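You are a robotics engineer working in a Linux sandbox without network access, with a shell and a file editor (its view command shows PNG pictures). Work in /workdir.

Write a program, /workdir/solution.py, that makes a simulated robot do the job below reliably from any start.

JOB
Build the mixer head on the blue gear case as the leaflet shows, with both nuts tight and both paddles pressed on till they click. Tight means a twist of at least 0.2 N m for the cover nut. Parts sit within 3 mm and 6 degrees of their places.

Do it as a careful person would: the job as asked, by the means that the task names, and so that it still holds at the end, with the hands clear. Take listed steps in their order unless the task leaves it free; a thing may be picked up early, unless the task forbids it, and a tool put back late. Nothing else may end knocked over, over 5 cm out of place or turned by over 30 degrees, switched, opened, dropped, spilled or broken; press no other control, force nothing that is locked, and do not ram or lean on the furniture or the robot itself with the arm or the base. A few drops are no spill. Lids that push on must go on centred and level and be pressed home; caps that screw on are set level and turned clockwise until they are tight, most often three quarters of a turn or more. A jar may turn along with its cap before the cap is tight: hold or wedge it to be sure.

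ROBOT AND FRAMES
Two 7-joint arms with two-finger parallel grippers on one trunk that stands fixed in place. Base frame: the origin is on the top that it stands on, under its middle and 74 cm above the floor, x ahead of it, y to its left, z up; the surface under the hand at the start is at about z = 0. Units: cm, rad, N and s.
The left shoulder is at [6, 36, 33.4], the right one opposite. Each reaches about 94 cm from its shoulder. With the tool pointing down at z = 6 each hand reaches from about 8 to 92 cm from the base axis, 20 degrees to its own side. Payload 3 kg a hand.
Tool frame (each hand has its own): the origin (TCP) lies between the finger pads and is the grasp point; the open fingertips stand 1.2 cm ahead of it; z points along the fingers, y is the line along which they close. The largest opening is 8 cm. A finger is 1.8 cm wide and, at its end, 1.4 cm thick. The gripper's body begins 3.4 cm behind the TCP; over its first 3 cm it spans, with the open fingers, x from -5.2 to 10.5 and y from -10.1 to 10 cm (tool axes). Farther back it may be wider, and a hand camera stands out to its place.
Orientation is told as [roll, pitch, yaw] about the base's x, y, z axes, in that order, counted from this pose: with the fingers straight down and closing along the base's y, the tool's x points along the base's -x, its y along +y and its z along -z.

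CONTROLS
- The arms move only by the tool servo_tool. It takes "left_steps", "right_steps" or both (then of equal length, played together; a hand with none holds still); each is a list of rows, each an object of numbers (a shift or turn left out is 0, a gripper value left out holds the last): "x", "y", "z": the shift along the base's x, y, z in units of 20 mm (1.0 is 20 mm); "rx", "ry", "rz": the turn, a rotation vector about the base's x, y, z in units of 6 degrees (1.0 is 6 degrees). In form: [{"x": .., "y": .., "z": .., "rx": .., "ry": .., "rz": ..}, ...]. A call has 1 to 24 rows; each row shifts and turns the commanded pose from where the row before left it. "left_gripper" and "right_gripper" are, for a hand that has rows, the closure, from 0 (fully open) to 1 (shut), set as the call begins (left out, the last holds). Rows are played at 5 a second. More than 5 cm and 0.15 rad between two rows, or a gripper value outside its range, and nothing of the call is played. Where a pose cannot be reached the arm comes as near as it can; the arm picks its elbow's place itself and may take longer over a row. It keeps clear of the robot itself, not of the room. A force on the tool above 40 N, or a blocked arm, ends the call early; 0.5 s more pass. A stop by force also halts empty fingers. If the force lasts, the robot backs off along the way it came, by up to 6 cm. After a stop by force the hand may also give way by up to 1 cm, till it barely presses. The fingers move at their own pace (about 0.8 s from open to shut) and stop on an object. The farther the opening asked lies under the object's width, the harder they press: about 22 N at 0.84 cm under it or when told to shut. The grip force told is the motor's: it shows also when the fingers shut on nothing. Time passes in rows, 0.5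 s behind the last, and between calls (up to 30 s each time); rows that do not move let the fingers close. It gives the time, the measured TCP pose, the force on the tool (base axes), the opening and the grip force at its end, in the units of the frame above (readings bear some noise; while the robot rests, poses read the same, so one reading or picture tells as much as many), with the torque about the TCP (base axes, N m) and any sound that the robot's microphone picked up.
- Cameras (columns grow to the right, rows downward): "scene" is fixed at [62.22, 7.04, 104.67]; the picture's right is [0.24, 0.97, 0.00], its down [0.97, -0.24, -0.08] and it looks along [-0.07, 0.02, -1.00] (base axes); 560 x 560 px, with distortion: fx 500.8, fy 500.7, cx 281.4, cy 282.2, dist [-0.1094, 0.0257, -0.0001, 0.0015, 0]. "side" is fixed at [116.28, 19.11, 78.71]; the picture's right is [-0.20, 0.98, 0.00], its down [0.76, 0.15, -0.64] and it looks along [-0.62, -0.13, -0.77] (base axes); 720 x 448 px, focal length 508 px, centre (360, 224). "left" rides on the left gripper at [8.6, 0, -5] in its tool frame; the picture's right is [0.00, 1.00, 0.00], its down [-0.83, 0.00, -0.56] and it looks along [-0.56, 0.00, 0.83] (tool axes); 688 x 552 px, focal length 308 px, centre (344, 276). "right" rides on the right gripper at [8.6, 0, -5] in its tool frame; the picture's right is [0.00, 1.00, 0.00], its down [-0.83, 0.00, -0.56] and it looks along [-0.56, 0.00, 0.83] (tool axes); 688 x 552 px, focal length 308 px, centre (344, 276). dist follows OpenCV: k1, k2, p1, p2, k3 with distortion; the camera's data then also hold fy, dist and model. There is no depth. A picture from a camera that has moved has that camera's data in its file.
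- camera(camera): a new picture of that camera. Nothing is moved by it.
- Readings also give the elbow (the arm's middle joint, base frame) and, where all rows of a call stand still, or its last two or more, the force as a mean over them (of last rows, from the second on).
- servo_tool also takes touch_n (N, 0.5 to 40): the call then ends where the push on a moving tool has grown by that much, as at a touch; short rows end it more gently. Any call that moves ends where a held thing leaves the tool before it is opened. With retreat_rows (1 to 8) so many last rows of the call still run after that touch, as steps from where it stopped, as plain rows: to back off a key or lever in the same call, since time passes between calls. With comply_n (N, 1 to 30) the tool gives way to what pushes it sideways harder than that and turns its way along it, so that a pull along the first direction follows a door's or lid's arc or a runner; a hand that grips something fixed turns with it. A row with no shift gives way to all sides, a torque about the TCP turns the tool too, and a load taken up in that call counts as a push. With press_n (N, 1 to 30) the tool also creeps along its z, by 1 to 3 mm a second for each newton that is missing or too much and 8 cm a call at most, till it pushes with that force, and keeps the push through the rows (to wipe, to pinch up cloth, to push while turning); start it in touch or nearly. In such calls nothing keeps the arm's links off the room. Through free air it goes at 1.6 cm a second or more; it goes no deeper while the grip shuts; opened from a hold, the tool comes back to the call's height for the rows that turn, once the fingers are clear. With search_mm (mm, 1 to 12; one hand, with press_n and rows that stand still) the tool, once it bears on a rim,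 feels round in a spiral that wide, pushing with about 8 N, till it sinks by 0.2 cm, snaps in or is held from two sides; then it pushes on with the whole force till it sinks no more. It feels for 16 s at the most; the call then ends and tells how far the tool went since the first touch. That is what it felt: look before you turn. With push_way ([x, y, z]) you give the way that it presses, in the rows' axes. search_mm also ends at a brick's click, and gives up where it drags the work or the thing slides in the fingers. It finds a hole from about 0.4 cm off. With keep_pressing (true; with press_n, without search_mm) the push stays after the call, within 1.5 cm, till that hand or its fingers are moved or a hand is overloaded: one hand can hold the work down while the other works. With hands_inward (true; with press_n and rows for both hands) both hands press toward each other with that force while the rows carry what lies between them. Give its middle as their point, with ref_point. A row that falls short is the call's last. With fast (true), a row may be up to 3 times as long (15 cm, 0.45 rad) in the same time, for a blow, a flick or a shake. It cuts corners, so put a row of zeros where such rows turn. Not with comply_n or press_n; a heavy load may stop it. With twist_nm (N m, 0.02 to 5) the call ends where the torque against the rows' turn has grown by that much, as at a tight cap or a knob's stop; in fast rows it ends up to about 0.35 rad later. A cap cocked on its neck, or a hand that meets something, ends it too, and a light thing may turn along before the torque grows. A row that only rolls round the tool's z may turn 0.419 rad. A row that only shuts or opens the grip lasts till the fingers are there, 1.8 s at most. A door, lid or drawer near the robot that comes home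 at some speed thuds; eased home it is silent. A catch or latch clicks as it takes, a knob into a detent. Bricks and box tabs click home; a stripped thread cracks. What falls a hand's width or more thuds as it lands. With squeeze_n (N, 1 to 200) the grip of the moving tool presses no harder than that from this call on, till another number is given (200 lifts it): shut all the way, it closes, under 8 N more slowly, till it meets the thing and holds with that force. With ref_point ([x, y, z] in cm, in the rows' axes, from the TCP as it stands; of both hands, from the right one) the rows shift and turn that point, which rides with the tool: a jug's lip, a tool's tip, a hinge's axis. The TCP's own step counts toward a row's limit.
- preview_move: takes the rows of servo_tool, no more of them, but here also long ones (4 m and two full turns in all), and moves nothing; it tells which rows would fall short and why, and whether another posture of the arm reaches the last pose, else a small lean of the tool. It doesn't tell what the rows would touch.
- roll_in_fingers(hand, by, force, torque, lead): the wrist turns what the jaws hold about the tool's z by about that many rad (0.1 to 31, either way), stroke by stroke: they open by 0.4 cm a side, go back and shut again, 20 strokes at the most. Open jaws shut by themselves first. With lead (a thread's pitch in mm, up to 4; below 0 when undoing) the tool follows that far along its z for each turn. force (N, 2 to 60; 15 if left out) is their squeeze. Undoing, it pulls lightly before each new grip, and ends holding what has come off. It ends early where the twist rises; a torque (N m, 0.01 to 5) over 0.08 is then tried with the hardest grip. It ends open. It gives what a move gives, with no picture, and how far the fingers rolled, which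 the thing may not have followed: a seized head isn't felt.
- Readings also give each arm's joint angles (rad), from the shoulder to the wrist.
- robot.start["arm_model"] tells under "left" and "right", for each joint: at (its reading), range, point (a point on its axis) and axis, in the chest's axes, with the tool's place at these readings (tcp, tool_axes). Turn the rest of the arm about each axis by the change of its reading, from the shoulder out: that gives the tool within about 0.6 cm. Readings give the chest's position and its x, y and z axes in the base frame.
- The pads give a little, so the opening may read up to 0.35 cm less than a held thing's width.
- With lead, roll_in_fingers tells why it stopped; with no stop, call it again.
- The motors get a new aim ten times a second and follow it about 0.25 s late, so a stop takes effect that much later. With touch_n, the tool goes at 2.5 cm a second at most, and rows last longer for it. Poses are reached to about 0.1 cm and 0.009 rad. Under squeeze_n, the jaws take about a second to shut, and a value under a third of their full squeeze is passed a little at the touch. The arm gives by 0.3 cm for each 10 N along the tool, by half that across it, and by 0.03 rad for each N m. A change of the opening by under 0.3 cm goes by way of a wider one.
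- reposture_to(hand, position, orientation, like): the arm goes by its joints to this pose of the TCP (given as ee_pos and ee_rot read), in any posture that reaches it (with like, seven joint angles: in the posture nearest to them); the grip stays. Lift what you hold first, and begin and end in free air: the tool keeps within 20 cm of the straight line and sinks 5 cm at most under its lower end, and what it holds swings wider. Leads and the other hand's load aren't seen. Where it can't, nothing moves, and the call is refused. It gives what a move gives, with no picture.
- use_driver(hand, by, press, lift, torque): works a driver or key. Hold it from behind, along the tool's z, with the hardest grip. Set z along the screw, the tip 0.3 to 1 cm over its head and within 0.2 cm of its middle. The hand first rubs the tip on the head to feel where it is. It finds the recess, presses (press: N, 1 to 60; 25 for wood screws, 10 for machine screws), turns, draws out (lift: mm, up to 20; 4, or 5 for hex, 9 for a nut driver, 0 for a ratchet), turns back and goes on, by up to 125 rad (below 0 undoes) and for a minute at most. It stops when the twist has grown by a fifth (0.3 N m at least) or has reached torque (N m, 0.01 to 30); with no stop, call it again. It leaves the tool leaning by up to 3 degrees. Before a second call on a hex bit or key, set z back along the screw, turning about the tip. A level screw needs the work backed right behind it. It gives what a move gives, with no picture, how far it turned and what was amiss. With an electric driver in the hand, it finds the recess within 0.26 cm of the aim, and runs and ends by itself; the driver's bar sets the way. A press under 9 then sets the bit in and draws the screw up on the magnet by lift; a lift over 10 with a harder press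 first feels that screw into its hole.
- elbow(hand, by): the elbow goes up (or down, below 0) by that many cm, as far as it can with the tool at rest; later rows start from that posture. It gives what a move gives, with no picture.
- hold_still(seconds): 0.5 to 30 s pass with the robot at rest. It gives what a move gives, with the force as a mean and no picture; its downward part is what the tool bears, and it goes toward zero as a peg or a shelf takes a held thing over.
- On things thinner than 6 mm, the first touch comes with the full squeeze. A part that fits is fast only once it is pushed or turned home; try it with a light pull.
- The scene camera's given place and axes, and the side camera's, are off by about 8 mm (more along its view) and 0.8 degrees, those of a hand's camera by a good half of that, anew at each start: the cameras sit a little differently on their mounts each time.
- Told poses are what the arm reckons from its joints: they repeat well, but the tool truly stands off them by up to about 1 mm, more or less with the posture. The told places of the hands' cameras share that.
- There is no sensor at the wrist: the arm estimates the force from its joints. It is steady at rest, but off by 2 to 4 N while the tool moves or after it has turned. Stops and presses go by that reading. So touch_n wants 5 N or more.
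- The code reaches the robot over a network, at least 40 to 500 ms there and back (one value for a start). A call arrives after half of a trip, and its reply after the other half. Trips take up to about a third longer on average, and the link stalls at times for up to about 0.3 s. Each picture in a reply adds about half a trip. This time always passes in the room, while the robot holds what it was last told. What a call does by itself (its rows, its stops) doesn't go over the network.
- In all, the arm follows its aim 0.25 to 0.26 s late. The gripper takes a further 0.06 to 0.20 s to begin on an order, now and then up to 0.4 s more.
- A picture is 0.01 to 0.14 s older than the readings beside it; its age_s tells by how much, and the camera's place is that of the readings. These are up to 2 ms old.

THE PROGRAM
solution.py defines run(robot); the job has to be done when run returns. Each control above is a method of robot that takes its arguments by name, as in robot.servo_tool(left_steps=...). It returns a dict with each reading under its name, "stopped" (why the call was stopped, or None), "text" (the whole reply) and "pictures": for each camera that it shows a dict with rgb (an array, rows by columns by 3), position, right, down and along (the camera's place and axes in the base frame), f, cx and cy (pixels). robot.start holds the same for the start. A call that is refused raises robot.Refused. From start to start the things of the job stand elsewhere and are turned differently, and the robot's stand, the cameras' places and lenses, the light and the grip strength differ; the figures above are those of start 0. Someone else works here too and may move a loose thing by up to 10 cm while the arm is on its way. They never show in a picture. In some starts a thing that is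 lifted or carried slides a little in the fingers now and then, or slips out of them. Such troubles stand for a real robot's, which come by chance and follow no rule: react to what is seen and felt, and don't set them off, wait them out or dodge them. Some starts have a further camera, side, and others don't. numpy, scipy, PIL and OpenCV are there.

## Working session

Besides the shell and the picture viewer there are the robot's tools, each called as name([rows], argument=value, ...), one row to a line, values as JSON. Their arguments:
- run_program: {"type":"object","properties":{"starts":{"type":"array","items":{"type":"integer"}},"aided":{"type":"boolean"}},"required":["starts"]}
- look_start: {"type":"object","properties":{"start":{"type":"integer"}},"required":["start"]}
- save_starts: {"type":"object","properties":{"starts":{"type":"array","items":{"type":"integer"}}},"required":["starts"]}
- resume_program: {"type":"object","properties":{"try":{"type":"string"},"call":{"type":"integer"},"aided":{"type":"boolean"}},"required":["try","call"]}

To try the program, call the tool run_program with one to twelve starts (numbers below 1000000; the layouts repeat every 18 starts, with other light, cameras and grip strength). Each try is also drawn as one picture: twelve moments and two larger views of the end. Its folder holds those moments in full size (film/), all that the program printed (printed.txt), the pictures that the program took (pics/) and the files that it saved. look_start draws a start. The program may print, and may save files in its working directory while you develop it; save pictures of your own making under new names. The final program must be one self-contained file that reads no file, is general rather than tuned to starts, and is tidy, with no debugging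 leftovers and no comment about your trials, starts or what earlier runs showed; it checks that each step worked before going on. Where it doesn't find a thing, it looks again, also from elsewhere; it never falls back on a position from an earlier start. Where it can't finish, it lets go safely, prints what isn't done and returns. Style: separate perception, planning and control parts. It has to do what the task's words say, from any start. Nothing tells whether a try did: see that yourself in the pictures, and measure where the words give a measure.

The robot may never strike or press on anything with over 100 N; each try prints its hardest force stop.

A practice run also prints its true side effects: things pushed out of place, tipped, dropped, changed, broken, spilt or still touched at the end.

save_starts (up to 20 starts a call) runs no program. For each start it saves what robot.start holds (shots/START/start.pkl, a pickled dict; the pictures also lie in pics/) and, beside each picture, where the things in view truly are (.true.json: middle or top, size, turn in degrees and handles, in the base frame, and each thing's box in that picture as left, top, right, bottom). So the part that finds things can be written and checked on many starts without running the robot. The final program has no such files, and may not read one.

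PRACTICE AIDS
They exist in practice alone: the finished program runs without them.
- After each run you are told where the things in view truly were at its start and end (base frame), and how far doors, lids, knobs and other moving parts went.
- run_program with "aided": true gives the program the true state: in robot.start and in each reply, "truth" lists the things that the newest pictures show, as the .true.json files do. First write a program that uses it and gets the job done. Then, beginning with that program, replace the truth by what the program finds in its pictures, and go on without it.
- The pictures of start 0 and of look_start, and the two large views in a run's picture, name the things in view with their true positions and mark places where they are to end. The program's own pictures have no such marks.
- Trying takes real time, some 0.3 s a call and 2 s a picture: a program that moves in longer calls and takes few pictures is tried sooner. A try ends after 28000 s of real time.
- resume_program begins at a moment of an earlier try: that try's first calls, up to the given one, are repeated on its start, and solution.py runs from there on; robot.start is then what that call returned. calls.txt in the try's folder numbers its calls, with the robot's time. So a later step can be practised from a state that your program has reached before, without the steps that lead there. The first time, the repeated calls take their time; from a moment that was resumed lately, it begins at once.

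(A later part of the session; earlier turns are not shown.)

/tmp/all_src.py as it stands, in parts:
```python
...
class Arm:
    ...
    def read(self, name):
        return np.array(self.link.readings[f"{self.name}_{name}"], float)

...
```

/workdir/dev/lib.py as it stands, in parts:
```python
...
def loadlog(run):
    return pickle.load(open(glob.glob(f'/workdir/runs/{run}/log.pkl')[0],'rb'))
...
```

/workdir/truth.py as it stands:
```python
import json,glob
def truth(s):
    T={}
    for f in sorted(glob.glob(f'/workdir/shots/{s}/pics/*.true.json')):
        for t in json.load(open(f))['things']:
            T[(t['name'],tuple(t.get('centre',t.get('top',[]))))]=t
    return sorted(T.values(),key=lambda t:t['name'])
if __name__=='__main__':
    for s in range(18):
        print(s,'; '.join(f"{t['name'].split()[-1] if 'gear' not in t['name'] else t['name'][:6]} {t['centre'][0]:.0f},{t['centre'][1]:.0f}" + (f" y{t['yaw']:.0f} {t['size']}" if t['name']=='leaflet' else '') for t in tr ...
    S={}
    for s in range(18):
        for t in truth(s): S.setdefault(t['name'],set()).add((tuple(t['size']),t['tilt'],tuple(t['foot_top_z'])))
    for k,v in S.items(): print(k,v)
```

```bash
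cd /workdir && cat src/90_assembly.py dev/hook.py mk.sh dev/lib.py
```

```text
class Assembler:
    """Fits the parts to the case, step by step."""
    ATTEMPTS = 8

    def __init__(self, bench):
        self.bench, self.handler = bench, Handler(bench)

    def loose(self, kind=None):
        return [part for part in self.bench.parts if part.kind.grips and not part.fitted and kind in (None, part.kind)]

    def plan(self, kind, seat):
        """The next move toward filling a seat: a part to the seat, or a part to where it is better to take."""
        handler = self.handler
        if not self.loose(kind):
            self.bench.search_for_missing()
        parts = sorted(self.loose(kind), key=lambda part: norm(part.middle - seat[:3, 3]))
        if not parts:
            raise Setback(f"no loose {kind.name} was found")
        for other in self.loose():
            if other.kind is not kind and rests_on(other, parts[0]):
                return handler.plan_to_table(other, (0, *other.kind.tumbles))
        plans = [plan for plan in (handler.plan_to_seat(part, seat) for part in parts) if plan]
        if plans:
            return min(plans, key=lambda plan: plan.cost)
        for part in parts:
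            plan = handler.plan_to_table(part, (0, *[t for t in kind.tumbles if t < tilt_of(part.pose) - 0.5]))
            if plan:
                return plan
        raise Setback(f"no way was found to take a {kind.name}")

    def line_up(self, arm, seat):
        """Holds the part just over its seat, by a picture that shows both. Gives the seat as this arm reckons it."""
        bench, load = self.bench, arm.load
        view = arm.look()
        self.handler.check_hold(arm, view)
        screens = [*bench.parts, replace(load, pose=view.tool @ load.pose)]
        case = refine(CASE, bench.case.pose, [view], [0.06, 0.06, 0.03, 0, 0, 0.003], (3, 2, 1.5, 1.5), screens)
        note("case", difference(bench.case.pose, case)[0], round(support(CASE, case, [view], screens), 2), "lag", difference(arm.aim, arm.pose)[0])
        seat = moved(seat, difference(bench.case.pose, case)[0] * (1, 1, 0))
        hover = arm.chain.place_of(moved(seat, (load.kind.entry + 0.35) * Z) @ inverse(load.pose))
        arm.follow([raised(hover, max(0, arm.place[2] - hover[2] - 0.3)), hover], 1)
        note("hover lag", *difference(tool_pose(hover), arm.pose))
        return seat

    @staticmethod
    def gap(arm, seat):
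        return (arm.pose @ arm.load.pose)[2, 3] - seat[2, 3] - arm.load.kind.short

    def lower(self, arm, seat, force=7):
        """Lowers the part till it meets something. Gives the reply."""
        reply = arm.feel(-max(0.1, self.gap(arm, seat) + 0.15 + arm.aim[2, 3] - arm.pose[2, 3]) * Z, force, 0.15)
        note("lower", round(self.gap(arm, seat), 2), ((arm.pose @ arm.load.pose) - seat)[:2, 3], arm.read("contact_force"))
        return reply

    def work_in(self, arm, seat, radii):
        """Lowers the part, and wriggles it where it sticks. Tells whether it got all the way down."""
        self.lower(arm, seat)
        for radius in radii:
            gap = self.gap(arm, seat)
            if gap < 0.12:
                break
            arm.wriggle(radius, 0.05, 0.3 + arm.aim[2, 3] - arm.pose[2, 3])
            note("wriggle", round(self.gap(arm, seat), 2), ((arm.pose @ arm.load.pose) - seat)[:2, 3], arm.read("contact_force"))
            self.lower(arm, seat, 5)
        return self.gap(arm, seat) < 0.12

    def key_on(self, arm, seat):
        """Turns the sun gear tooth by tooth till its hidden square hole meets the shaft."""
        way = -np.sign(arm.place[5] - arm.chain.bearing(arm.place) - arm.chain.middle_yaw)
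        for radius, tooth in itertools.product((0.1, 0.2), range(4)):
            hover = moved(seat, (arm.load.kind.entry + 0.2) * Z, way * tooth * TOOTH * Z) @ inverse(arm.load.pose)
            arm.follow([raised(arm.place, hover[2, 3] - arm.place[2]), arm.chain.place_of(hover)], 1)
            if self.work_in(arm, seat, [radius]) or self.gap(arm, seat) < 1.1 and self.work_in(arm, seat, [radius] * 2):
                return True
        return False

    def press_on(self, arm, seat):
        """Presses a paddle down till it clicks, and tries it with a light pull."""
        self.work_in(arm, seat, (0.1, 0.2))
        self.lower(arm, seat, 12)
        return self.gap(arm, seat) < 0.15

    def screw_down(self, arm, seat):
        """Turns the held nut clockwise, stroke by stroke, till it is tight."""
        bench, nut = self.bench, arm.load
        grip_height, opening = nut.pose[2, 3], arm.opening + RELEASE_PLAY
        middle = arm.chain.bearing(arm.place) + arm.chain.middle_yaw
        first, last = middle + 2.45, middle - 2.45
        gap = nut.kind.short
        for stroke in range(20):
            if stroke:
                arm.set_fingers(opening)
                back = np.r_[seat[:2, 3], seat[2, 3] + gap + grip_height, 0, 0, first]
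                arm.play(tool_pose(np.linspace(arm.place, back, int((first - arm.place[5]) / 0.4) + 2)[1:]), fast=True)
                pose, score = on_seat(nut.kind, seat, [arm.look()], [bench.case, *bench.parts])
                note("nut", round(gap, 3), "seen", (pose - seat)[:3, 3] * 10, round(score, 2), "lag", difference(arm.aim, arm.pose)[0], arm.read("moment")[2])
                gap = pose[2, 3] - seat[2, 3]
                arm.aim[2, 3] = arm.pose[2, 3]
                arm.set_fingers(0)
            while arm.place[5] > last + 0.1:
                turn = min(arm.place[5] - last, max(1.0, (gap - 0.06) / PITCH * TURN))
                sink = PITCH * turn / TURN + 0.12 * (gap > nut.kind.short - 0.1)
                count = int(turn / (0.3 if turn > 1 else 0.1)) + 1
                start, moment = arm.aim, arm.read("moment")[2]
                reply = arm.play([moved(start, -sink * (i + 1) / count * Z, -turn * (i + 1) / count * Z) for i in range(count)],
                                 twist_nm=0.3 + 0.08 * turn)
                note("  turn", round(turn, 2), "moment", moment, arm.read("moment")[2], arm.read("contact_force"), arm.opening)
                gap -= PITCH * turn / TURN
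                if reply["stopped"] and gap < 0.1:
                    arm.play([arm.aim] * 3)
                    note("  still", arm.read("moment"))
                    return True
            if gap < 0.03 and stroke > 13:
                break
        return False

    def fit(self, arm, grip, seat):
        """Puts the held part on its seat, lets go, and checks by eye that it is there."""
        bench, kind = self.bench, arm.load.kind
        choices = seat_choices(arm.chain, kind, grip, arm.load.pose, seat, bench.things())
        seat = self.line_up(arm, self.handler.bring(arm, *choices, kind.entry + 1))
        if kind is SUN_GEAR:
            done = self.key_on(arm, seat)
        elif kind is PADDLES:
            done = self.press_on(arm, seat)
        else:
            done = self.work_in(arm, seat, (0.1, 0.2, 0.3)) and (kind is not NUTS or self.screw_down(arm, seat))
        part = self.handler.release(arm, RELEASE_PLAY)
        note("released", arm.read("moment"))
        part.pose, score = on_seat(kind, seat, [arm.look()], bench.things(part))
        shift, turn = difference(seat, part.pose)
        note("FITTED", kind.name, done, shift, turn, round(score, 2))
        part.fitted = True

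    def fill(self, kind, place):
        for _ in range(self.ATTEMPTS):
            seat = self.bench.case.pose @ place
            plan = self.plan(kind, seat)
            note("PLAN", plan.part.kind.name, plan.part.middle, plan.arm.name, "yaw %.2f lean %.2f cost %.1f" % (plan.grasp.yaw, plan.grasp.lean, plan.cost), plan.tilt)
            try:
                self.handler.take(plan)
                if plan.tilt is None:
                    self.fit(plan.arm, plan.grasp.grip, seat)
                    return
                self.handler.set_down(plan.arm, plan.grasp.grip, plan.tilt)
            except Setback as setback:
                note("SETBACK", setback)
                if plan.arm.load:
                    plan.arm.look()
                    near = plan.arm.pose[:3, 3]
                    plan.arm.load = None
                    plan.arm.follow([raised(plan.arm.place, 6)], opening=FULL_OPENING)
                    self.bench.search_for_missing(near)
        raise Setback(f"a {kind.name} couldn't be fitted")


def rests_on(part, other):
    return other.distance(apply(part.pose, part.shape.skin) - 0.5 * Z).min() < 0


def run(robot):
    bench = Bench(robot)
    note(bench)
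    bench.get_to_know()
    assembler = Assembler(bench)
    for kind in STEPS:
        for place in kind.seats:
            assembler.fill(kind, place)
    bench.use(None)


# ---- development hook
import pickle, time, traceback
np.set_printoptions(suppress=True, precision=2, linewidth=200)
LOG = []
_call = Link.call
def _logged(self, control, **k):
    t = time.time()
    o = _call(self, control, **k)
    r = {a: b for a, b in self.readings.items() if a not in ('pictures', 'arm_model', 'truth')}
    pics = {c: {**p, 'rgb': cv2.imencode('.png', p['rgb'])[1]} for c, p in (o.get('pictures') or {}).items()}
    LOG.append(dict(control=control, args=k, readings=r, pictures=pics, truth=o.get('truth'), real=time.time() - t,
                    where=[f.name for f in traceback.extract_stack()[-8:-1]]))
    if control == 'preview_move' and 'every row' not in o['text']: print('   #%d PREVIEW' % len(LOG), o['text'][:400])
    if o.get('stopped') or 'heard' in o['text'] or 'out of reach' in o['text']:
        print('   #%d' % len(LOG), 'STOP', o.get('stopped'), [l for l in o['text'].split('\n') if 'heard' in l or 'out of reach' in l])
    return o
Link.call = _logged
_run = run
def run(robot):
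    t = time.time()
    try: _run(robot)
    except Exception: print(traceback.format_exc()[-1500:])
    if BENCH: b=BENCH[0]; SAVE.update(mounts={**b.mounts,**{a.name:a.mount for a in b.arms}},case=b.case.pose,leaflet=b.leaflet.pose)
    pickle.dump(dict(start={a: b for a, b in robot.start.items()}, log=LOG, **SAVE), open('log.pkl', 'wb'))
    print('calls', len(LOG), 'pics', sum(len(l['pictures']) for l in LOG), 'clock', LOG[-1]['readings']['clock'], 'real %.0f' % (time.time() - t), 'in calls %.0f' % sum(l['real'] for l in LOG))
SAVE = {}
BENCH = []
def note(*a):
    if isinstance(a[0], Bench): BENCH.append(a[0]); return
    print('#%d %.0fs' % (len(LOG), LOG[-1]['readings']['clock']), *a)
#!/bin/bash
cd /workdir && cat src/*.py "$@" dev/hook.py > solution.py && python3 -m py_compile solution.py && wc -l solution.py
import sys,glob,pickle,time,os; sys.path.insert(0,'/workdir')
_src=''.join(open(f).read() for f in sorted(glob.glob('/workdir/src/*.py')))
open('/tmp/all_src.py','w').write(_src)
exec(compile(_src,'/tmp/all_src.py','exec'))
from truth import truth
np.set_printoptions(suppress=True,precision=2,linewidth=200)
def start(i): return pickle.load(open(f'/workdir/shots/{i}/start.pkl','rb'))
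def tiles(ims,cols):
    ims=list(ims)
    h=max(i.shape[0] for i in ims); w=max(i.shape[1] for i in ims)
    ims=[cv2.copyMakeBorder(i,0,h-i.shape[0],0,w-i.shape[1],cv2.BORDER_CONSTANT) for i in ims]
    while len(ims)%cols: ims.append(ims[0]*0)
    return np.vstack([np.hstack(ims[i:i+cols]) for i in range(0,len(ims),cols)])
def draw(v,items,s=4,pad=12,screens=(),rot=True,full=False):
    os_=[v.outline(sh,inverse(v.pose)@T,2.5,screens) for sh,T in items]
    px=np.vstack([o.pixels for o in os_]+[np.zeros((0,2))])
    if not len(px) and not full: return np.zeros((8,8,3),np.uint8)
    if full: lo=np.zeros(2,int); hi=v.size
    else: lo=np.maximum(px.min(0).astype(int)-pad,0); hi=np.minimum(px.max(0).astype(int)+pad,v.size)
    im=v.rgb[lo[1]:hi[1],lo[0]:hi[0],::-1]
    im=(255*(im/255.)**.7).astype(np.uint8)
    if s>20: s=s/max(im.shape)
    im=cv2.resize(im,None,fx=s,fy=s,interpolation=cv2.INTER_CUBIC if s>1 else cv2.INTER_AREA)
    for p in px:
        q=((p-lo+.5)*s-.5).round().astype(int); im[q[1]:q[1]+1+(s>2),q[0]:q[0]+1+(s>2)]=(0,0,255)
    return im[::-1,::-1].copy() if rot else im
def fitdims(make,d0,items,reaches=(6,4,3,2,2,1.5,1.5,1.5),sig=.3,doubts=[0]*6,screens=()):
    """items: list of (pose, views); each pose gets its own correction"""
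    d=np.array(d0,float); d0=d.copy(); poses=[p for p,_ in items]; n=len(d)
    for reach in reaches:
        A=[];b=[];w=[]
        sh=make(d); alts=[make(d+1e-6*e) for e in np.eye(n)]
        for k,(_,views) in enumerate(items):
          pose=poses[k]
          for v in views:
            C=inverse(v.pose)@pose; eye=inverse(C)[:3,3]; sp=.0913
            P,Tn=sh.edges(eye,sp); px=v.to_pixels(apply(C,P)); ok=~sh.hides(P,eye)&v.sees(apply(pose,P),screens)
            nn=unit(v.to_pixels(apply(C,P+.01*Tn))-px)[:,::-1]*(1,-1)
            off,cl=v.nearest_edges(Outline(P[ok],Tn[ok],px[ok],nn[ok]),reach)
            J=np.zeros((ok.sum(),n+6*len(items)))
            try:
                for j,a in enumerate(alts): J[:,j]=np.sum((v.to_pixels(apply(C,a.edges(eye,sp)[0]))-px)*nn,1)[ok]/1e-6
            except ValueError: continue
            for j,e in enumerate(np.eye(6)): J[:,n+6*k+j]=np.sum((v.project(apply(moved(pose,e[:3]*1e-6,e[3:]*1e-6),P))-px)*nn,1)[ok]/1e-6
            A.append(J);b.append(off);w.append(cl)
        A=np.vstack(A);b=np.concatenate(b);cl=np.concatenate(w); st=np.zeros(A.shape[1])
        s=np.r_[np.ones(n)*sig,np.tile(np.maximum(doubts,1e-7),len(items))]
        for sc in (.6,.4,.3,.3):
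            w=.2*cl**2/(1+((b-A@st)/(sc*reach))**2)**2
            st=np.linalg.solve((A.T*w)@A+np.diag(s**-2.),(A.T*w)@b-np.r_[(d-d0)/sig**2,np.zeros(6*len(items))])
        d+=st[:n]; poses=[moved(p,st[n+6*k:][:3],st[n+6*k+3:][:3]) for k,p in enumerate(poses)]
    print('dims',d.round(3).tolist(),'support',np.array([support(make(d),p,v,screens) for p,(_,v) in zip(poses,items)]))
    return d,poses
def toolof(rd,h): return make_pose(rd[h+'_ee_pos'],Rotation.from_euler('xyz',rd[h+'_ee_rot']).as_matrix()@TOOL_DOWN)
def loadlog(run):
    return pickle.load(open(glob.glob(f'/workdir/runs/{run}/log.pkl')[0],'rb'))
def viewof(L,e):
    (c,p),=e['pictures'].items(); v=View({**p,'rgb':cv2.imdecode(p['rgb'],1)}); v.cam=c; v.rd=e['readings']; v.where=e['where']; v.truth=e['truth']
    v.pose=v.told@L.get('mounts',{}).get(c,np.eye(4))
    if c in('left','right'):
        v.tool=toolof(v.rd,c); v.screens=[Thing(fingers(round(v.rd[c+'_gripper_width'],1)),v.tool)]
    return v
def surveyed(s):
    L=loadlog(f'00[89]_start{s}' if isinstance(s,int) else s); V=[viewof(L,e) for e in L['log'] if e['pictures'] and 'get_to_know' in e['where']]
    fx=[Thing(TRUNK,make_pose(),.2),Thing(ARM_STAND,upright(6,36),.2),Thing(ARM_STAND,upright(6,-36),.2),Thing(PLATED_CASE,L['case']),Thing(LEAFLET,L['leaflet'],1.5)]
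    return L,V,fx
class Replay:
    """plays a log back, whatever is asked"""
    class Refused(Exception): pass
    def __init__(self,L,stop=10**9): self.start=L['start']; self.log=L['log']; self.i=0; self.stop=min(stop,len(self.log))
    def __getattr__(self,name):
        def call(**k):
            if self.i>=self.stop: raise StopIteration
            e=self.log[self.i]; self.i+=1; assert e['control']==name,(self.i,name,e['control'])
            return {**e['readings'],'pictures':{c:{**p,'rgb':cv2.imdecode(p['rgb'],1)} for c,p in e['pictures'].items()}}
        return call
```

```bash
cd /workdir && ls runs | tr '\n' ' '; echo; ls dev; cut -c1-220 runs/010_start0/printed.txt | grep -v "  turn" | head -170
```

```text
002_start0 003_start0 004_start0 005_start0 006_start0 007_start0 008_start3 009_start0 009_start1 009_start2 009_start4 009_start5 009_start6 009_start7 009_start8 009_start9 010_start0 010_start11 010_start7 010_start9 011_start9 012_start9 013_start7 014_start9 015_start9 016_start9 017_start9 018_start9 019_start9 
base0.py
base1.py
e1.py
e2.py
e3.py
e4.py
e5.py
e6.py
e7.py
e8.py
hook.py
k1.py
lib.py
m1.py
m2.py
m3.py
m4.py
meas.py
mount0.npy
n1.py
s1.py
t1.py
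t2.py
t3.py
t4.py
t5.py
t6.py
t7.py
tri.py
#87 130s PLAN bronze bush [63.03 18.35  0.76] left yaw 6.09 lean 0.00 cost 4.7 None
#93 144s seen bronze bush [63.03 18.33  0.  ] moved [ 0.01 -0.02  0.  ] score 0.87
#95 146s seen bronze bush [63.05 18.34  0.  ] moved [0.02 0.01 0.  ] score 0.78
#97 150s grip 1.33 21.9 off (array([ 0.01,  0.01, -0.02]), array([ 0., -0., -0.]))
#98 150s held [0.01 0.   1.63] [0.01 0.01 1.63] 0.7
#102 156s hold [ 0.02 -0.04  0.  ] 0.77 [-0.01 -0.05  0.04] [0.   0.03 0.  ] 0.79
#102 156s case [-0.04 -0.05  0.01] 0.74 lag [0.01 0.01 0.01]
#103 158s hover lag [-0.04  0.05 -0.08] [-0. -0. -0.]
#104 161s lower -0.01 [0.03 0.01] [ 0.3 -2.3  0.4]
#107 165s released [ 0.09 -0.01 -0.07]
#108 165s FITTED bronze bush True [ 0.    0.01 -0.01] [-0.  0.  0.] 0.77
#108 165s PLAN bronze bush [67.81 17.64  0.76] left yaw 0.59 lean 0.00 cost 3.9 None
#111 168s seen bronze bush [67.8  17.61  0.  ] moved [-0.01 -0.03  0.  ] score 0.83
#113 170s seen bronze bush [67.78 17.61  0.  ] moved [-0.01 -0.    0.  ] score 0.77
#115 174s grip 1.33 22.3 off (array([0.03, 0.01, 0.06]), array([ 0., -0., -0.]))
#116 174s held [0.03 0.   1.71] [ 0.01 -0.1   1.71] 0.74
#120 180s hold [0.   0.09 0.  ] 0.75 [-0.03  0.09  0.04] [-0.    0.02 -0.  ] 0.79
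#120 180s case [ 0.01 -0.02  0.01] 0.72 lag [-0.   -0.02  0.07]
#121 182s hover lag [-0.02  0.07  0.03] [0.01 0.   0.  ]
#122 185s lower -0.01 [-0.02 -0.02] [-0.1  0.2  4.3]
#125 189s released [ 0.19  0.15 -0.15]
#126 189s FITTED bronze bush True [ 0. -0.  0.] [0. 0. 0.] 0.69
#126 189s PLAN sun gear [56.74 16.83  1.85] left yaw 0.59 lean 0.00 cost 0.4 None
#129 192s seen sun gear [56.66 16.79  0.  ] moved [-0.08 -0.05  0.  ] score 0.7
#131 194s seen sun gear [56.63 16.77  0.  ] moved [-0.03 -0.02  0.  ] score 0.69
#133 198s grip 1.77 22.0 off (array([0.02, 0.03, 0.02]), array([-0.,  0.,  0.]))
#134 198s held [0.03 0.   2.72] [ 0.   -0.12  2.72] 0.61
#138 204s hold [ 0.   -0.03  0.  ] 0.62 [-0.   -0.03  0.  ] [-0.  0. -0.] 0.62
#138 204s case [ 0.02 -0.04  0.01] 0.71 lag [ 0.04  0.   -0.02]
#139 206s hover lag [0.04 0.06 0.02] [ 0. -0. -0.]
   #141 STOP stopped in row 6 (left hand): the force on the tool changed by as much as was asked; the commanded pose now lies on the row's line, as far along as the tool got []
#141 209s lower 1.43 [ 0.01 -0.  ] [ 1.5 -0.5  0. ]
#142 214s wriggle 1.42 [ 0.04 -0.03] [-3.   2.5  5.2]
   #143 STOP stopped in row 3 (left hand): the force on the tool changed by as much as was asked; the commanded pose now lies on the row's line, as far along as the tool got []
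#143 215s lower 1.42 [ 0.02 -0.04] [0.7 1.2 0.2]
   #145 STOP stopped in row 6 (left hand): the force on the tool changed by as much as was asked; the commanded pose now lies on the row's line, as far along as the tool got []
#145 219s lower 1.38 [-0.02 -0.1 ] [-0.4  1.   2.4]
#146 223s wriggle 1.37 [ 0.03 -0.07] [-1.7  3.8  7.4]
   #147 STOP stopped in row 3 (left hand): the force on the tool changed by as much as was asked; the commanded pose now lies on the row's line, as far along as the tool got []
#147 225s lower 1.37 [ 0.03 -0.07] [-1.   0.6 -0.5]
#149 230s lower -0.01 [-0.05 -0.09] [-3.1 -2.4  1.2]
#152 233s released [-0.06 -0.07 -0.07]
#153 233s FITTED sun gear True [-0.    0.01 -0.06] [-0.   -0.    0.04] 0.43
#153 233s PLAN planet gear [81.26 17.37  2.75] left yaw 1.37 lean 0.00 cost 0.4 None
#156 237s seen planet gear [81.23 17.32  0.  ] moved [-0.02 -0.05  0.  ] score 0.68
#158 239s seen planet gear [81.23 17.29  0.  ] moved [-0.   -0.02  0.  ] score 0.71
#160 244s grip 1.56 21.8 off (array([0.02, 0.01, 0.14]), array([-0., -0.,  0.]))
#161 244s held [0.   0.   3.54] [-0.02 -0.09  3.54] 0.33
#165 249s hold [-0.07  0.02  0.  ] 0.71 [-0.07  0.02 -0.02] [-0.   -0.01 -0.06] 0.72
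#165 249s case [-0.03 -0.06 -0.01] 0.82 lag [ 0.05 -0.03  0.09]
#166 251s hover lag [ 0.01 -0.02 -0.04] [ 0. -0.  0.]
#167 254s lower 0.0 [ 0.02 -0.03] [-0.7  0.5  0.8]
#170 258s released [ 0.03 -0.06 -0.24]
#171 258s FITTED planet gear True [0.   0.01 0.07] [-0. -0. -0.] 0.31
#171 258s PLAN planet gear [77.26 25.86  2.75] left yaw 5.50 lean 0.00 cost 1.0 None
#174 263s seen planet gear [77.22 25.8   0.  ] moved [-0.05 -0.06  0.  ] score 0.69
#176 265s seen planet gear [77.21 25.83  0.  ] moved [-0.    0.03  0.  ] score 0.71
#178 270s grip 1.56 22.2 off (array([ 0.04, -0.  , -0.03]), array([-0., -0., -0.]))
#179 270s held [0.04 0.   3.37] [0.03 0.07 3.37] 0.68
#183 277s hold [-0.01 -0.12  0.  ] 0.72 [-0.03 -0.12  0.01] [ 0. -0.  0.] 0.72
#183 277s case [-0.01 -0.06 -0.01] 0.77 lag [ 0.03  0.   -0.01]
#184 279s hover lag [ 0.03 -0.07 -0.03] [-0. -0.  0.]
#185 282s lower 0.02 [ 0.05 -0.04] [-0.5  0.7  2.3]
#188 286s released [-0.01 -0.01 -0.19]
#189 286s FITTED planet gear True [0.   0.   0.09] [ 0. -0.  0.] 0.64
#189 286s PLAN sealing ring [80.79  2.96  0.4 ] left yaw 0.59 lean 0.00 cost 5.6 None
#192 291s seen sealing ring [80.74  2.94  0.  ] moved [-0.05 -0.02  0.  ] score 0.71
#194 293s seen sealing ring [80.72  2.92  0.  ] moved [-0.02 -0.02  0.  ] score 0.65
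#196 296s grip 0.54 22.3 off (array([ 0.05,  0.02, -0.09]), array([-0., -0., -0.]))
#197 296s held [ 0.04 -6.29  1.38] [-0.   -6.4   1.39] 0.68
#198 298s SETBACK there is no room to put the sealing ring down
#209 308s PLAN sealing ring [80.86  3.02  0.4 ] left yaw 0.59 lean 0.00 cost 5.6 None
#212 312s seen sealing ring [80.82  2.97  0.  ] moved [-0.04 -0.05  0.  ] score 0.71
#214 314s seen sealing ring [80.8   2.95  0.  ] moved [-0.02 -0.02  0.  ] score 0.65
#216 317s grip 0.54 22.7 off (array([ 0.01,  0.03, -0.01]), array([-0., -0.,  0.]))
#217 317s held [ 0.05 -6.28  1.45] [-0.04 -6.38  1.47] 0.61
#221 324s hold [-0.09  0.03  0.01] 0.65 [-0.13  0.02  0.06] [-0. -0. -0.] 0.67
#221 324s case [ 0.02 -0.04 -0.02] 0.71 lag [-0.02  0.03  0.  ]
#222 326s hover lag [0.01 0.04 0.02] [ 0. -0.  0.]
#223 328s lower -0.06 [0.04 0.03] [0.1 1.5 3.3]
#226 331s released [-0.07  0.08 -0.12]
#227 331s FITTED sealing ring True [0.01 0.02 0.01] [0. 0. 0.] 0.77
#227 331s PLAN gear cover [39.98 -3.16  1.12] left yaw 0.39 lean 0.00 cost 2.4 None
#230 335s seen gear cover [39.93 -3.25  0.  ] moved [-0.05 -0.09  0.  ] score 0.79
#232 336s seen gear cover [39.92 -3.27  0.  ] moved [-0.01 -0.02  0.  ] score 0.77
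#234 340s grip 2.75 22.1 off (array([0.03, 0.  , 0.02]), array([-0.,  0.,  0.]))
#235 340s held [0.01 0.   2.22] [-0.   -0.07  2.22] 0.71
#239 347s hold [ 0.07 -0.    0.  ] 0.61 [0.06 0.01 0.04] [-0.  0. -0.] 0.72
#239 347s case [0.01 0.02 0.  ] 0.66 lag [ 0.04  0.01 -0.01]
#240 348s hover lag [-0.06 -0.04  0.02] [ 0. -0.  0.]
#242 356s lower -0.05 [-0.05 -0.05] [ 0.6  0.  -1.3]
#245 359s released [ 0.02  0.01 -0.17]
#246 359s FITTED gear cover True [ 0.   -0.02 -0.04] [0.01 0.   0.  ] 0.79
#246 359s PLAN cover nut [ 31.47 -17.51   0.9 ] left yaw 5.30 lean 0.00 cost 0.4 None
#249 364s seen cover nut [ 31.48 -17.61   0.  ] moved [ 0.   -0.09  0.  ] score 0.72
#251 366s seen cover nut [ 31.48 -17.57   0.  ] moved [0.   0.04 0.  ] score 0.55
#253 370s grip 2.28 21.9 off (array([-0.05, -0.02,  0.  ]), array([-0., -0., -0.]))
#254 370s held [0.  0.  1.9] [-0.05  0.03  1.9 ] 0.39
#258 377s hold [0.01 0.05 0.  ] 0.47 [-0.18  0.04  0.08] [ 0.   -0.02  0.  ] 0.53
#258 377s case [-0.   -0.02  0.  ] 0.71 lag [-0.06  0.02 -0.04]
#259 379s hover lag [-0.06 -0.13 -0.03] [-0. -0. -0.]
   #260 STOP stopped in row 6 (left hand): the force on the tool changed by as much as was asked; the commanded pose now lies on the row's line, as far along as the tool got []
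#260 381s lower -0.01 [-0.06 -0.08] [-1.9 -0.9  1.7]
#264 388s nut 0.652 seen [ 0.02 -0.02  6.7 ] 0.46 lag [-0.   -0.08  0.05] -0.41
#269 399s nut 0.572 seen [ 0.02 -0.01  5.94] 0.44 lag [ 0.03 -0.02  0.04] -0.02
#274 412s nut 0.497 seen [-0.01  0.    4.94] 0.44 lag [ 0.01  0.01 -0.03] -0.05
#279 424s nut 0.396 seen [-0.01  0.    3.67] 0.44 lag [ 0.01  0.02 -0.17] 0.08
#284 436s nut 0.269 seen [ 0.   -0.01  2.86] 0.43 lag [ 0.11  0.02 -0.01] -0.06
#289 447s nut 0.188 seen [-0.01  0.    1.5 ] 0.44 lag [-0.03 -0.04 -0.17] 0.04
#295 460s nut 0.052 seen [-0.    0.    0.99] 0.44 lag [ 0.03 -0.06 -0.03] -0.49
#303 477s nut 0.002 seen [-0.04  0.01  0.1 ] 0.43 lag [-0.01  0.01  0.09] -0.58
#312 500s nut -0.088 seen [-0.02  0.   -0.3 ] 0.41 lag [ 0.04 -0.03  0.07] -0.37
#321 523s nut -0.127 seen [-0.01  0.   -0.42] 0.42 lag [0.01 0.03 0.05] -0.5
#330 546s nut -0.139 seen [ 0.   -0.01 -0.54] 0.41 lag [ 0.04 -0.03  0.14] -0.53
   #332 STOP stopped in row 10 (left hand): the torque grew by the amount asked; the commanded pose is now the measured one []
#333 552s   still [-0.31 -0.16  0.25]
#336 555s released [-0.05 -0.15  0.11]
#337 555s FITTED cover nut True [-0.    0.   -0.06] [-0. -0.  0.] 0.52
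#337 555s PLAN cover nut [54.26  7.65  0.9 ] left yaw 4.91 lean 0.00 cost 4.1 None
#340 560s seen cover nut [54.21  7.62  0.  ] moved [-0.05 -0.03  0.  ] score 0.74
#342 562s seen cover nut [54.2   7.68  0.  ] moved [-0.01  0.05  0.  ] score 0.53
#344 566s grip 2.26 22.2 off (array([0.03, 0.01, 0.01]), array([ 0., -0.,  0.]))
#345 566s held [-0.01  0.    1.91] [-0.03  0.04  1.91] 0.39
#349 571s hold [-0.02  0.05 -0.  ] 0.45 [-0.26  0.04  0.1 ] [-0.   -0.03 -0.  ] 0.5
#349 571s case [ 0.01 -0.03 -0.  ] 0.49 lag [ 0.04 -0.   -0.01]
#350 573s hover lag [-0.    0.   -0.02] [ 0.  0. -0.]
   #351 STOP stopped in row 6 (left hand): the force on the tool changed by as much as was asked; the commanded pose now lies on the row's line, as far along as the tool got []
#351 575s lower 0.02 [-0.04 -0.01] [ 0.7 -0.4  1. ]
#355 583s nut 0.65 seen [ 0.01 -0.    6.71] 0.44 lag [ 0.06 -0.01  0.05] -0.39
#360 596s nut 0.574 seen [-0.   -0.    5.52] 0.43 lag [0.08 0.03 0.06] -0.06
#365 609s nut 0.455 seen [ 0.03 -0.02  4.66] 0.45 lag [ 0.05  0.07 -0.12] 0.01
#370 622s nut 0.369 seen [ 0.02 -0.01  3.74] 0.44 lag [ 0.08  0.06 -0.13] -0.02
#375 635s nut 0.277 seen [ 0.04 -0.03  2.35] 0.42 lag [ 0.04  0.05 -0.04] 0.0
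#380 648s nut 0.137 seen [ 0.02 -0.01  1.62] 0.46 lag [ 0.09  0.02 -0.08] 0.0
#385 659s nut 0.065 seen [ 0.01 -0.01  0.79] 0.47 lag [ 0.04  0.01 -0.03] 0.04
#394 680s nut -0.018 seen [ 0.01 -0.01 -0.23] 0.44 lag [ 0.06 -0.03  0.04] -0.38
   #397 STOP stopped in row 10 (left hand): the torque grew by the amount asked; the commanded pose is now the measured one []
#398 688s   still [-0.08 -0.32  0.12]
#401 692s released [-0.33 -0.43  0.12]
#402 692s FITTED cover nut True [-0.   -0.   -0.03] [ 0. -0. -0.] 0.56
#402 692s PLAN shaft seal [36.09  8.58  0.45] left yaw 0.00 lean 0.00 cost 5.1 None
#405 698s seen shaft seal [36.1   8.49  0.  ] moved [ 0.01 -0.09  0.  ] score 0.87
#407 700s seen shaft seal [36.07  8.49  0.  ] moved [-0.02 -0.01  0.  ] score 0.82
#409 703s grip 2.41 21.7 off (array([-0.05, -0.06,  0.01]), array([-0., -0., -0.]))
#410 703s held [-0.05  0.    1.38] [-0.07 -0.04  1.38] 0.66
#414 710s hold [0.02 0.01 0.  ] 0.76 [0.   0.01 0.  ] [-0.   -0.02 -0.  ] 0.76
#414 710s case [ 0. -0.  0.] 0.25 lag [-0.01 -0.05 -0.01]
#415 712s hover lag [-0.02 -0.05  0.07] [ 0.  0. -0.]
#416 717s lower 0.01 [-0.01 -0.02] [1.  0.6 0.9]
#419 721s released [-0.02  0.23 -0.01]
#420 721s FITTED shaft seal True [-0.   -0.01 -0.09] [0. 0. 0.] 0.78
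#420 721s PLAN shaft seal [ 54.16 -17.78   0.45] left yaw 4.91 lean 0.00 cost 9.0 None
#423 725s seen shaft seal [ 54.08 -17.8    0.  ] moved [-0.08 -0.02  0.  ] score 0.85
#425 727s seen shaft seal [ 54.09 -17.75   0.  ] moved [0.01 0.05 0.  ] score 0.77
#427 731s grip 2.4 21.5 off (array([-0.02, -0.02,  0.08]), array([0., 0., 0.]))
#428 731s held [0.01 0.   1.45] [-0.01  0.14  1.45] 0.67
#432 738s hold [-0.07 -0.13 -0.  ] 0.67 [ 0.19 -0.08 -0.17] [0.   0.02 0.  ] 0.52
#432 738s case [0.03 0.01 0.  ] 0.79 lag [0.01 0.02 0.06]
#433 739s hover lag [ 0.08 -0.   -0.02] [-0. -0. -0.]
   #434 STOP stopped in row 7 (left hand): the force on the tool changed by as much as was asked; the commanded pose now lies on the row's line, as far along as the tool got []
#434 742s lower 2.71 [ 0.04 -0.06] [-0.9 -0.1  0.3]
#435 746s wriggle 2.4 [0.03 0.01] [-0.7 -1.2  1.2]
   #436 STOP stopped in row 18 (left hand): the force on the tool changed by as much as was asked; the commanded pose now lies on the row's line, as far along as the tool got []
#436 750s lower 0.03 [ 0.01 -0.04] [-0.2  2.  -0.4]
#439 754s released [-0.38  0.05 -0.08]
#440 754s FITTED shaft seal True [-0.   -0.   -0.05] [ 0. -0.  0.] 0.44
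#440 754s PLAN mixing paddle [25.7  -2.21  3.61] left yaw -0.02 lean 0.00 cost 0.0 None
#443 758s seen mixing paddle [25.63 -2.24  0.  ] moved [-0.06 -0.03  0.  ] score 0.79
#445 759s seen mixing paddle [25.63 -2.26  0.  ] moved [-0.   -0.02  0.  ] score 0.75
#447 764s grip 0.56 22.3 off (array([ 0.  ,  0.01, -0.02]), array([-0.,  0.,  0.]))
```

```bash
cd /workdir && cat > /tmp/a.py <<'E'
exec(open('dev/lib.py').read())
import re,collections
C=collections.Counter(); ex={}
for r in sorted(glob.glob('runs/01*_start*')):
    try: L=loadlog(os.path.basename(r))
    except Exception as e: continue
    for e in L['log']:
        t=e['readings']['text']
        for l in t.split('\n'):
            if re.match(r'^(clock|left_|right_|chest)',l): continue
            k=e['control']+': '+re.sub(r'-?[\d.]+','#',l)[:400]
            C[k]+=1; ex[k]=(e['readings'].get('stopped'))
for k,v in C.most_common(70): print(v,k,'|| stopped=',ex[k] and ex[k][:80])
E
python3 /tmp/a.py | cut -c1-520
```

```text
1224 servo_tool: left joints allow a turn about the tool's z of: [#, #] || stopped= None
664 servo_tool: right joints allow a turn about the tool's z of: [#, #] || stopped= None
600 camera: taken || stopped= None
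489 servo_tool: stops so far: #, the hardest at # N || stopped= None
241 preview_move: every row is in reach || stopped= None
140 servo_tool: hardest press of base, trunk or arm so far: # N || stopped= None
31 servo_tool: stopped in row # (left hand): the force on the tool changed by as much as was asked; the commanded pose now lies on the row's line, as far along as the tool got || stopped= stopped in row 7 (left hand): the force on the tool changed by as much as was as
27 servo_tool: stopped in row # (left hand): the force on the tool passed its limit at # N (the readings are from after the stop); the commanded pose is now the measured one || stopped= stopped in row 8 (left hand): the force on the tool passed its limit at 62 N (th
17 servo_tool: stopped in row # (right hand): the force on the tool changed by as much as was asked; the commanded pose now lies on the row's line, as far along as the tool got || stopped= stopped in row 6 (right hand): the force on the tool changed by as much as was a
13 servo_tool: stopped in row # (right hand): the torque grew by the amount asked; the commanded pose is now the measured one || stopped= stopped in row 3 (right hand): the torque grew by the amount asked; the commande
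11 servo_tool: stopped in row # (left hand): the torque grew by the amount asked; the commanded pose is now the measured one || stopped= stopped in row 3 (left hand): the torque grew by the amount asked; the commanded
10 servo_tool: stops so far: # || stopped= None
10 servo_tool: left hand out of reach, approached as far as the arm can: row # (row #: joint # at its end (# is at the shoulder); short by # cm and # rad) || stopped= None
7 servo_tool: heard: snap || stopped= None
7 roll_in_fingers: fingers rolled: # || stopped= None
7 roll_in_fingers: strokes: # || stopped= None
3 servo_tool: stopped in row # (left hand): the held thing left the tool; the commanded pose is now the measured one || stopped= stopped in row 8 (left hand): the held thing left the tool; the commanded pose i
3 servo_tool: the left forearm leant on something, up to # N || stopped= None
2 servo_tool: stopped in row # (left hand): the arm was blocked (forearm on something outside); the commanded pose is now the measured one || stopped= stopped in row 2 (left hand): the arm was blocked (forearm on something outside)
2 roll_in_fingers: hardest press of base, trunk or arm so far: # N || stopped= None
2 roll_in_fingers: stops so far: #, the hardest at # N || stopped= None
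1 servo_tool: stopped in row # (right hand): the force on the tool passed its limit at # N (the readings are from after the stop); the commanded pose is now the measured one || stopped= stopped in row 5 (right hand): the force on the tool passed its limit at 40 N (t
1 reposture_to: stops so far: #, the hardest at # N || stopped= None
```

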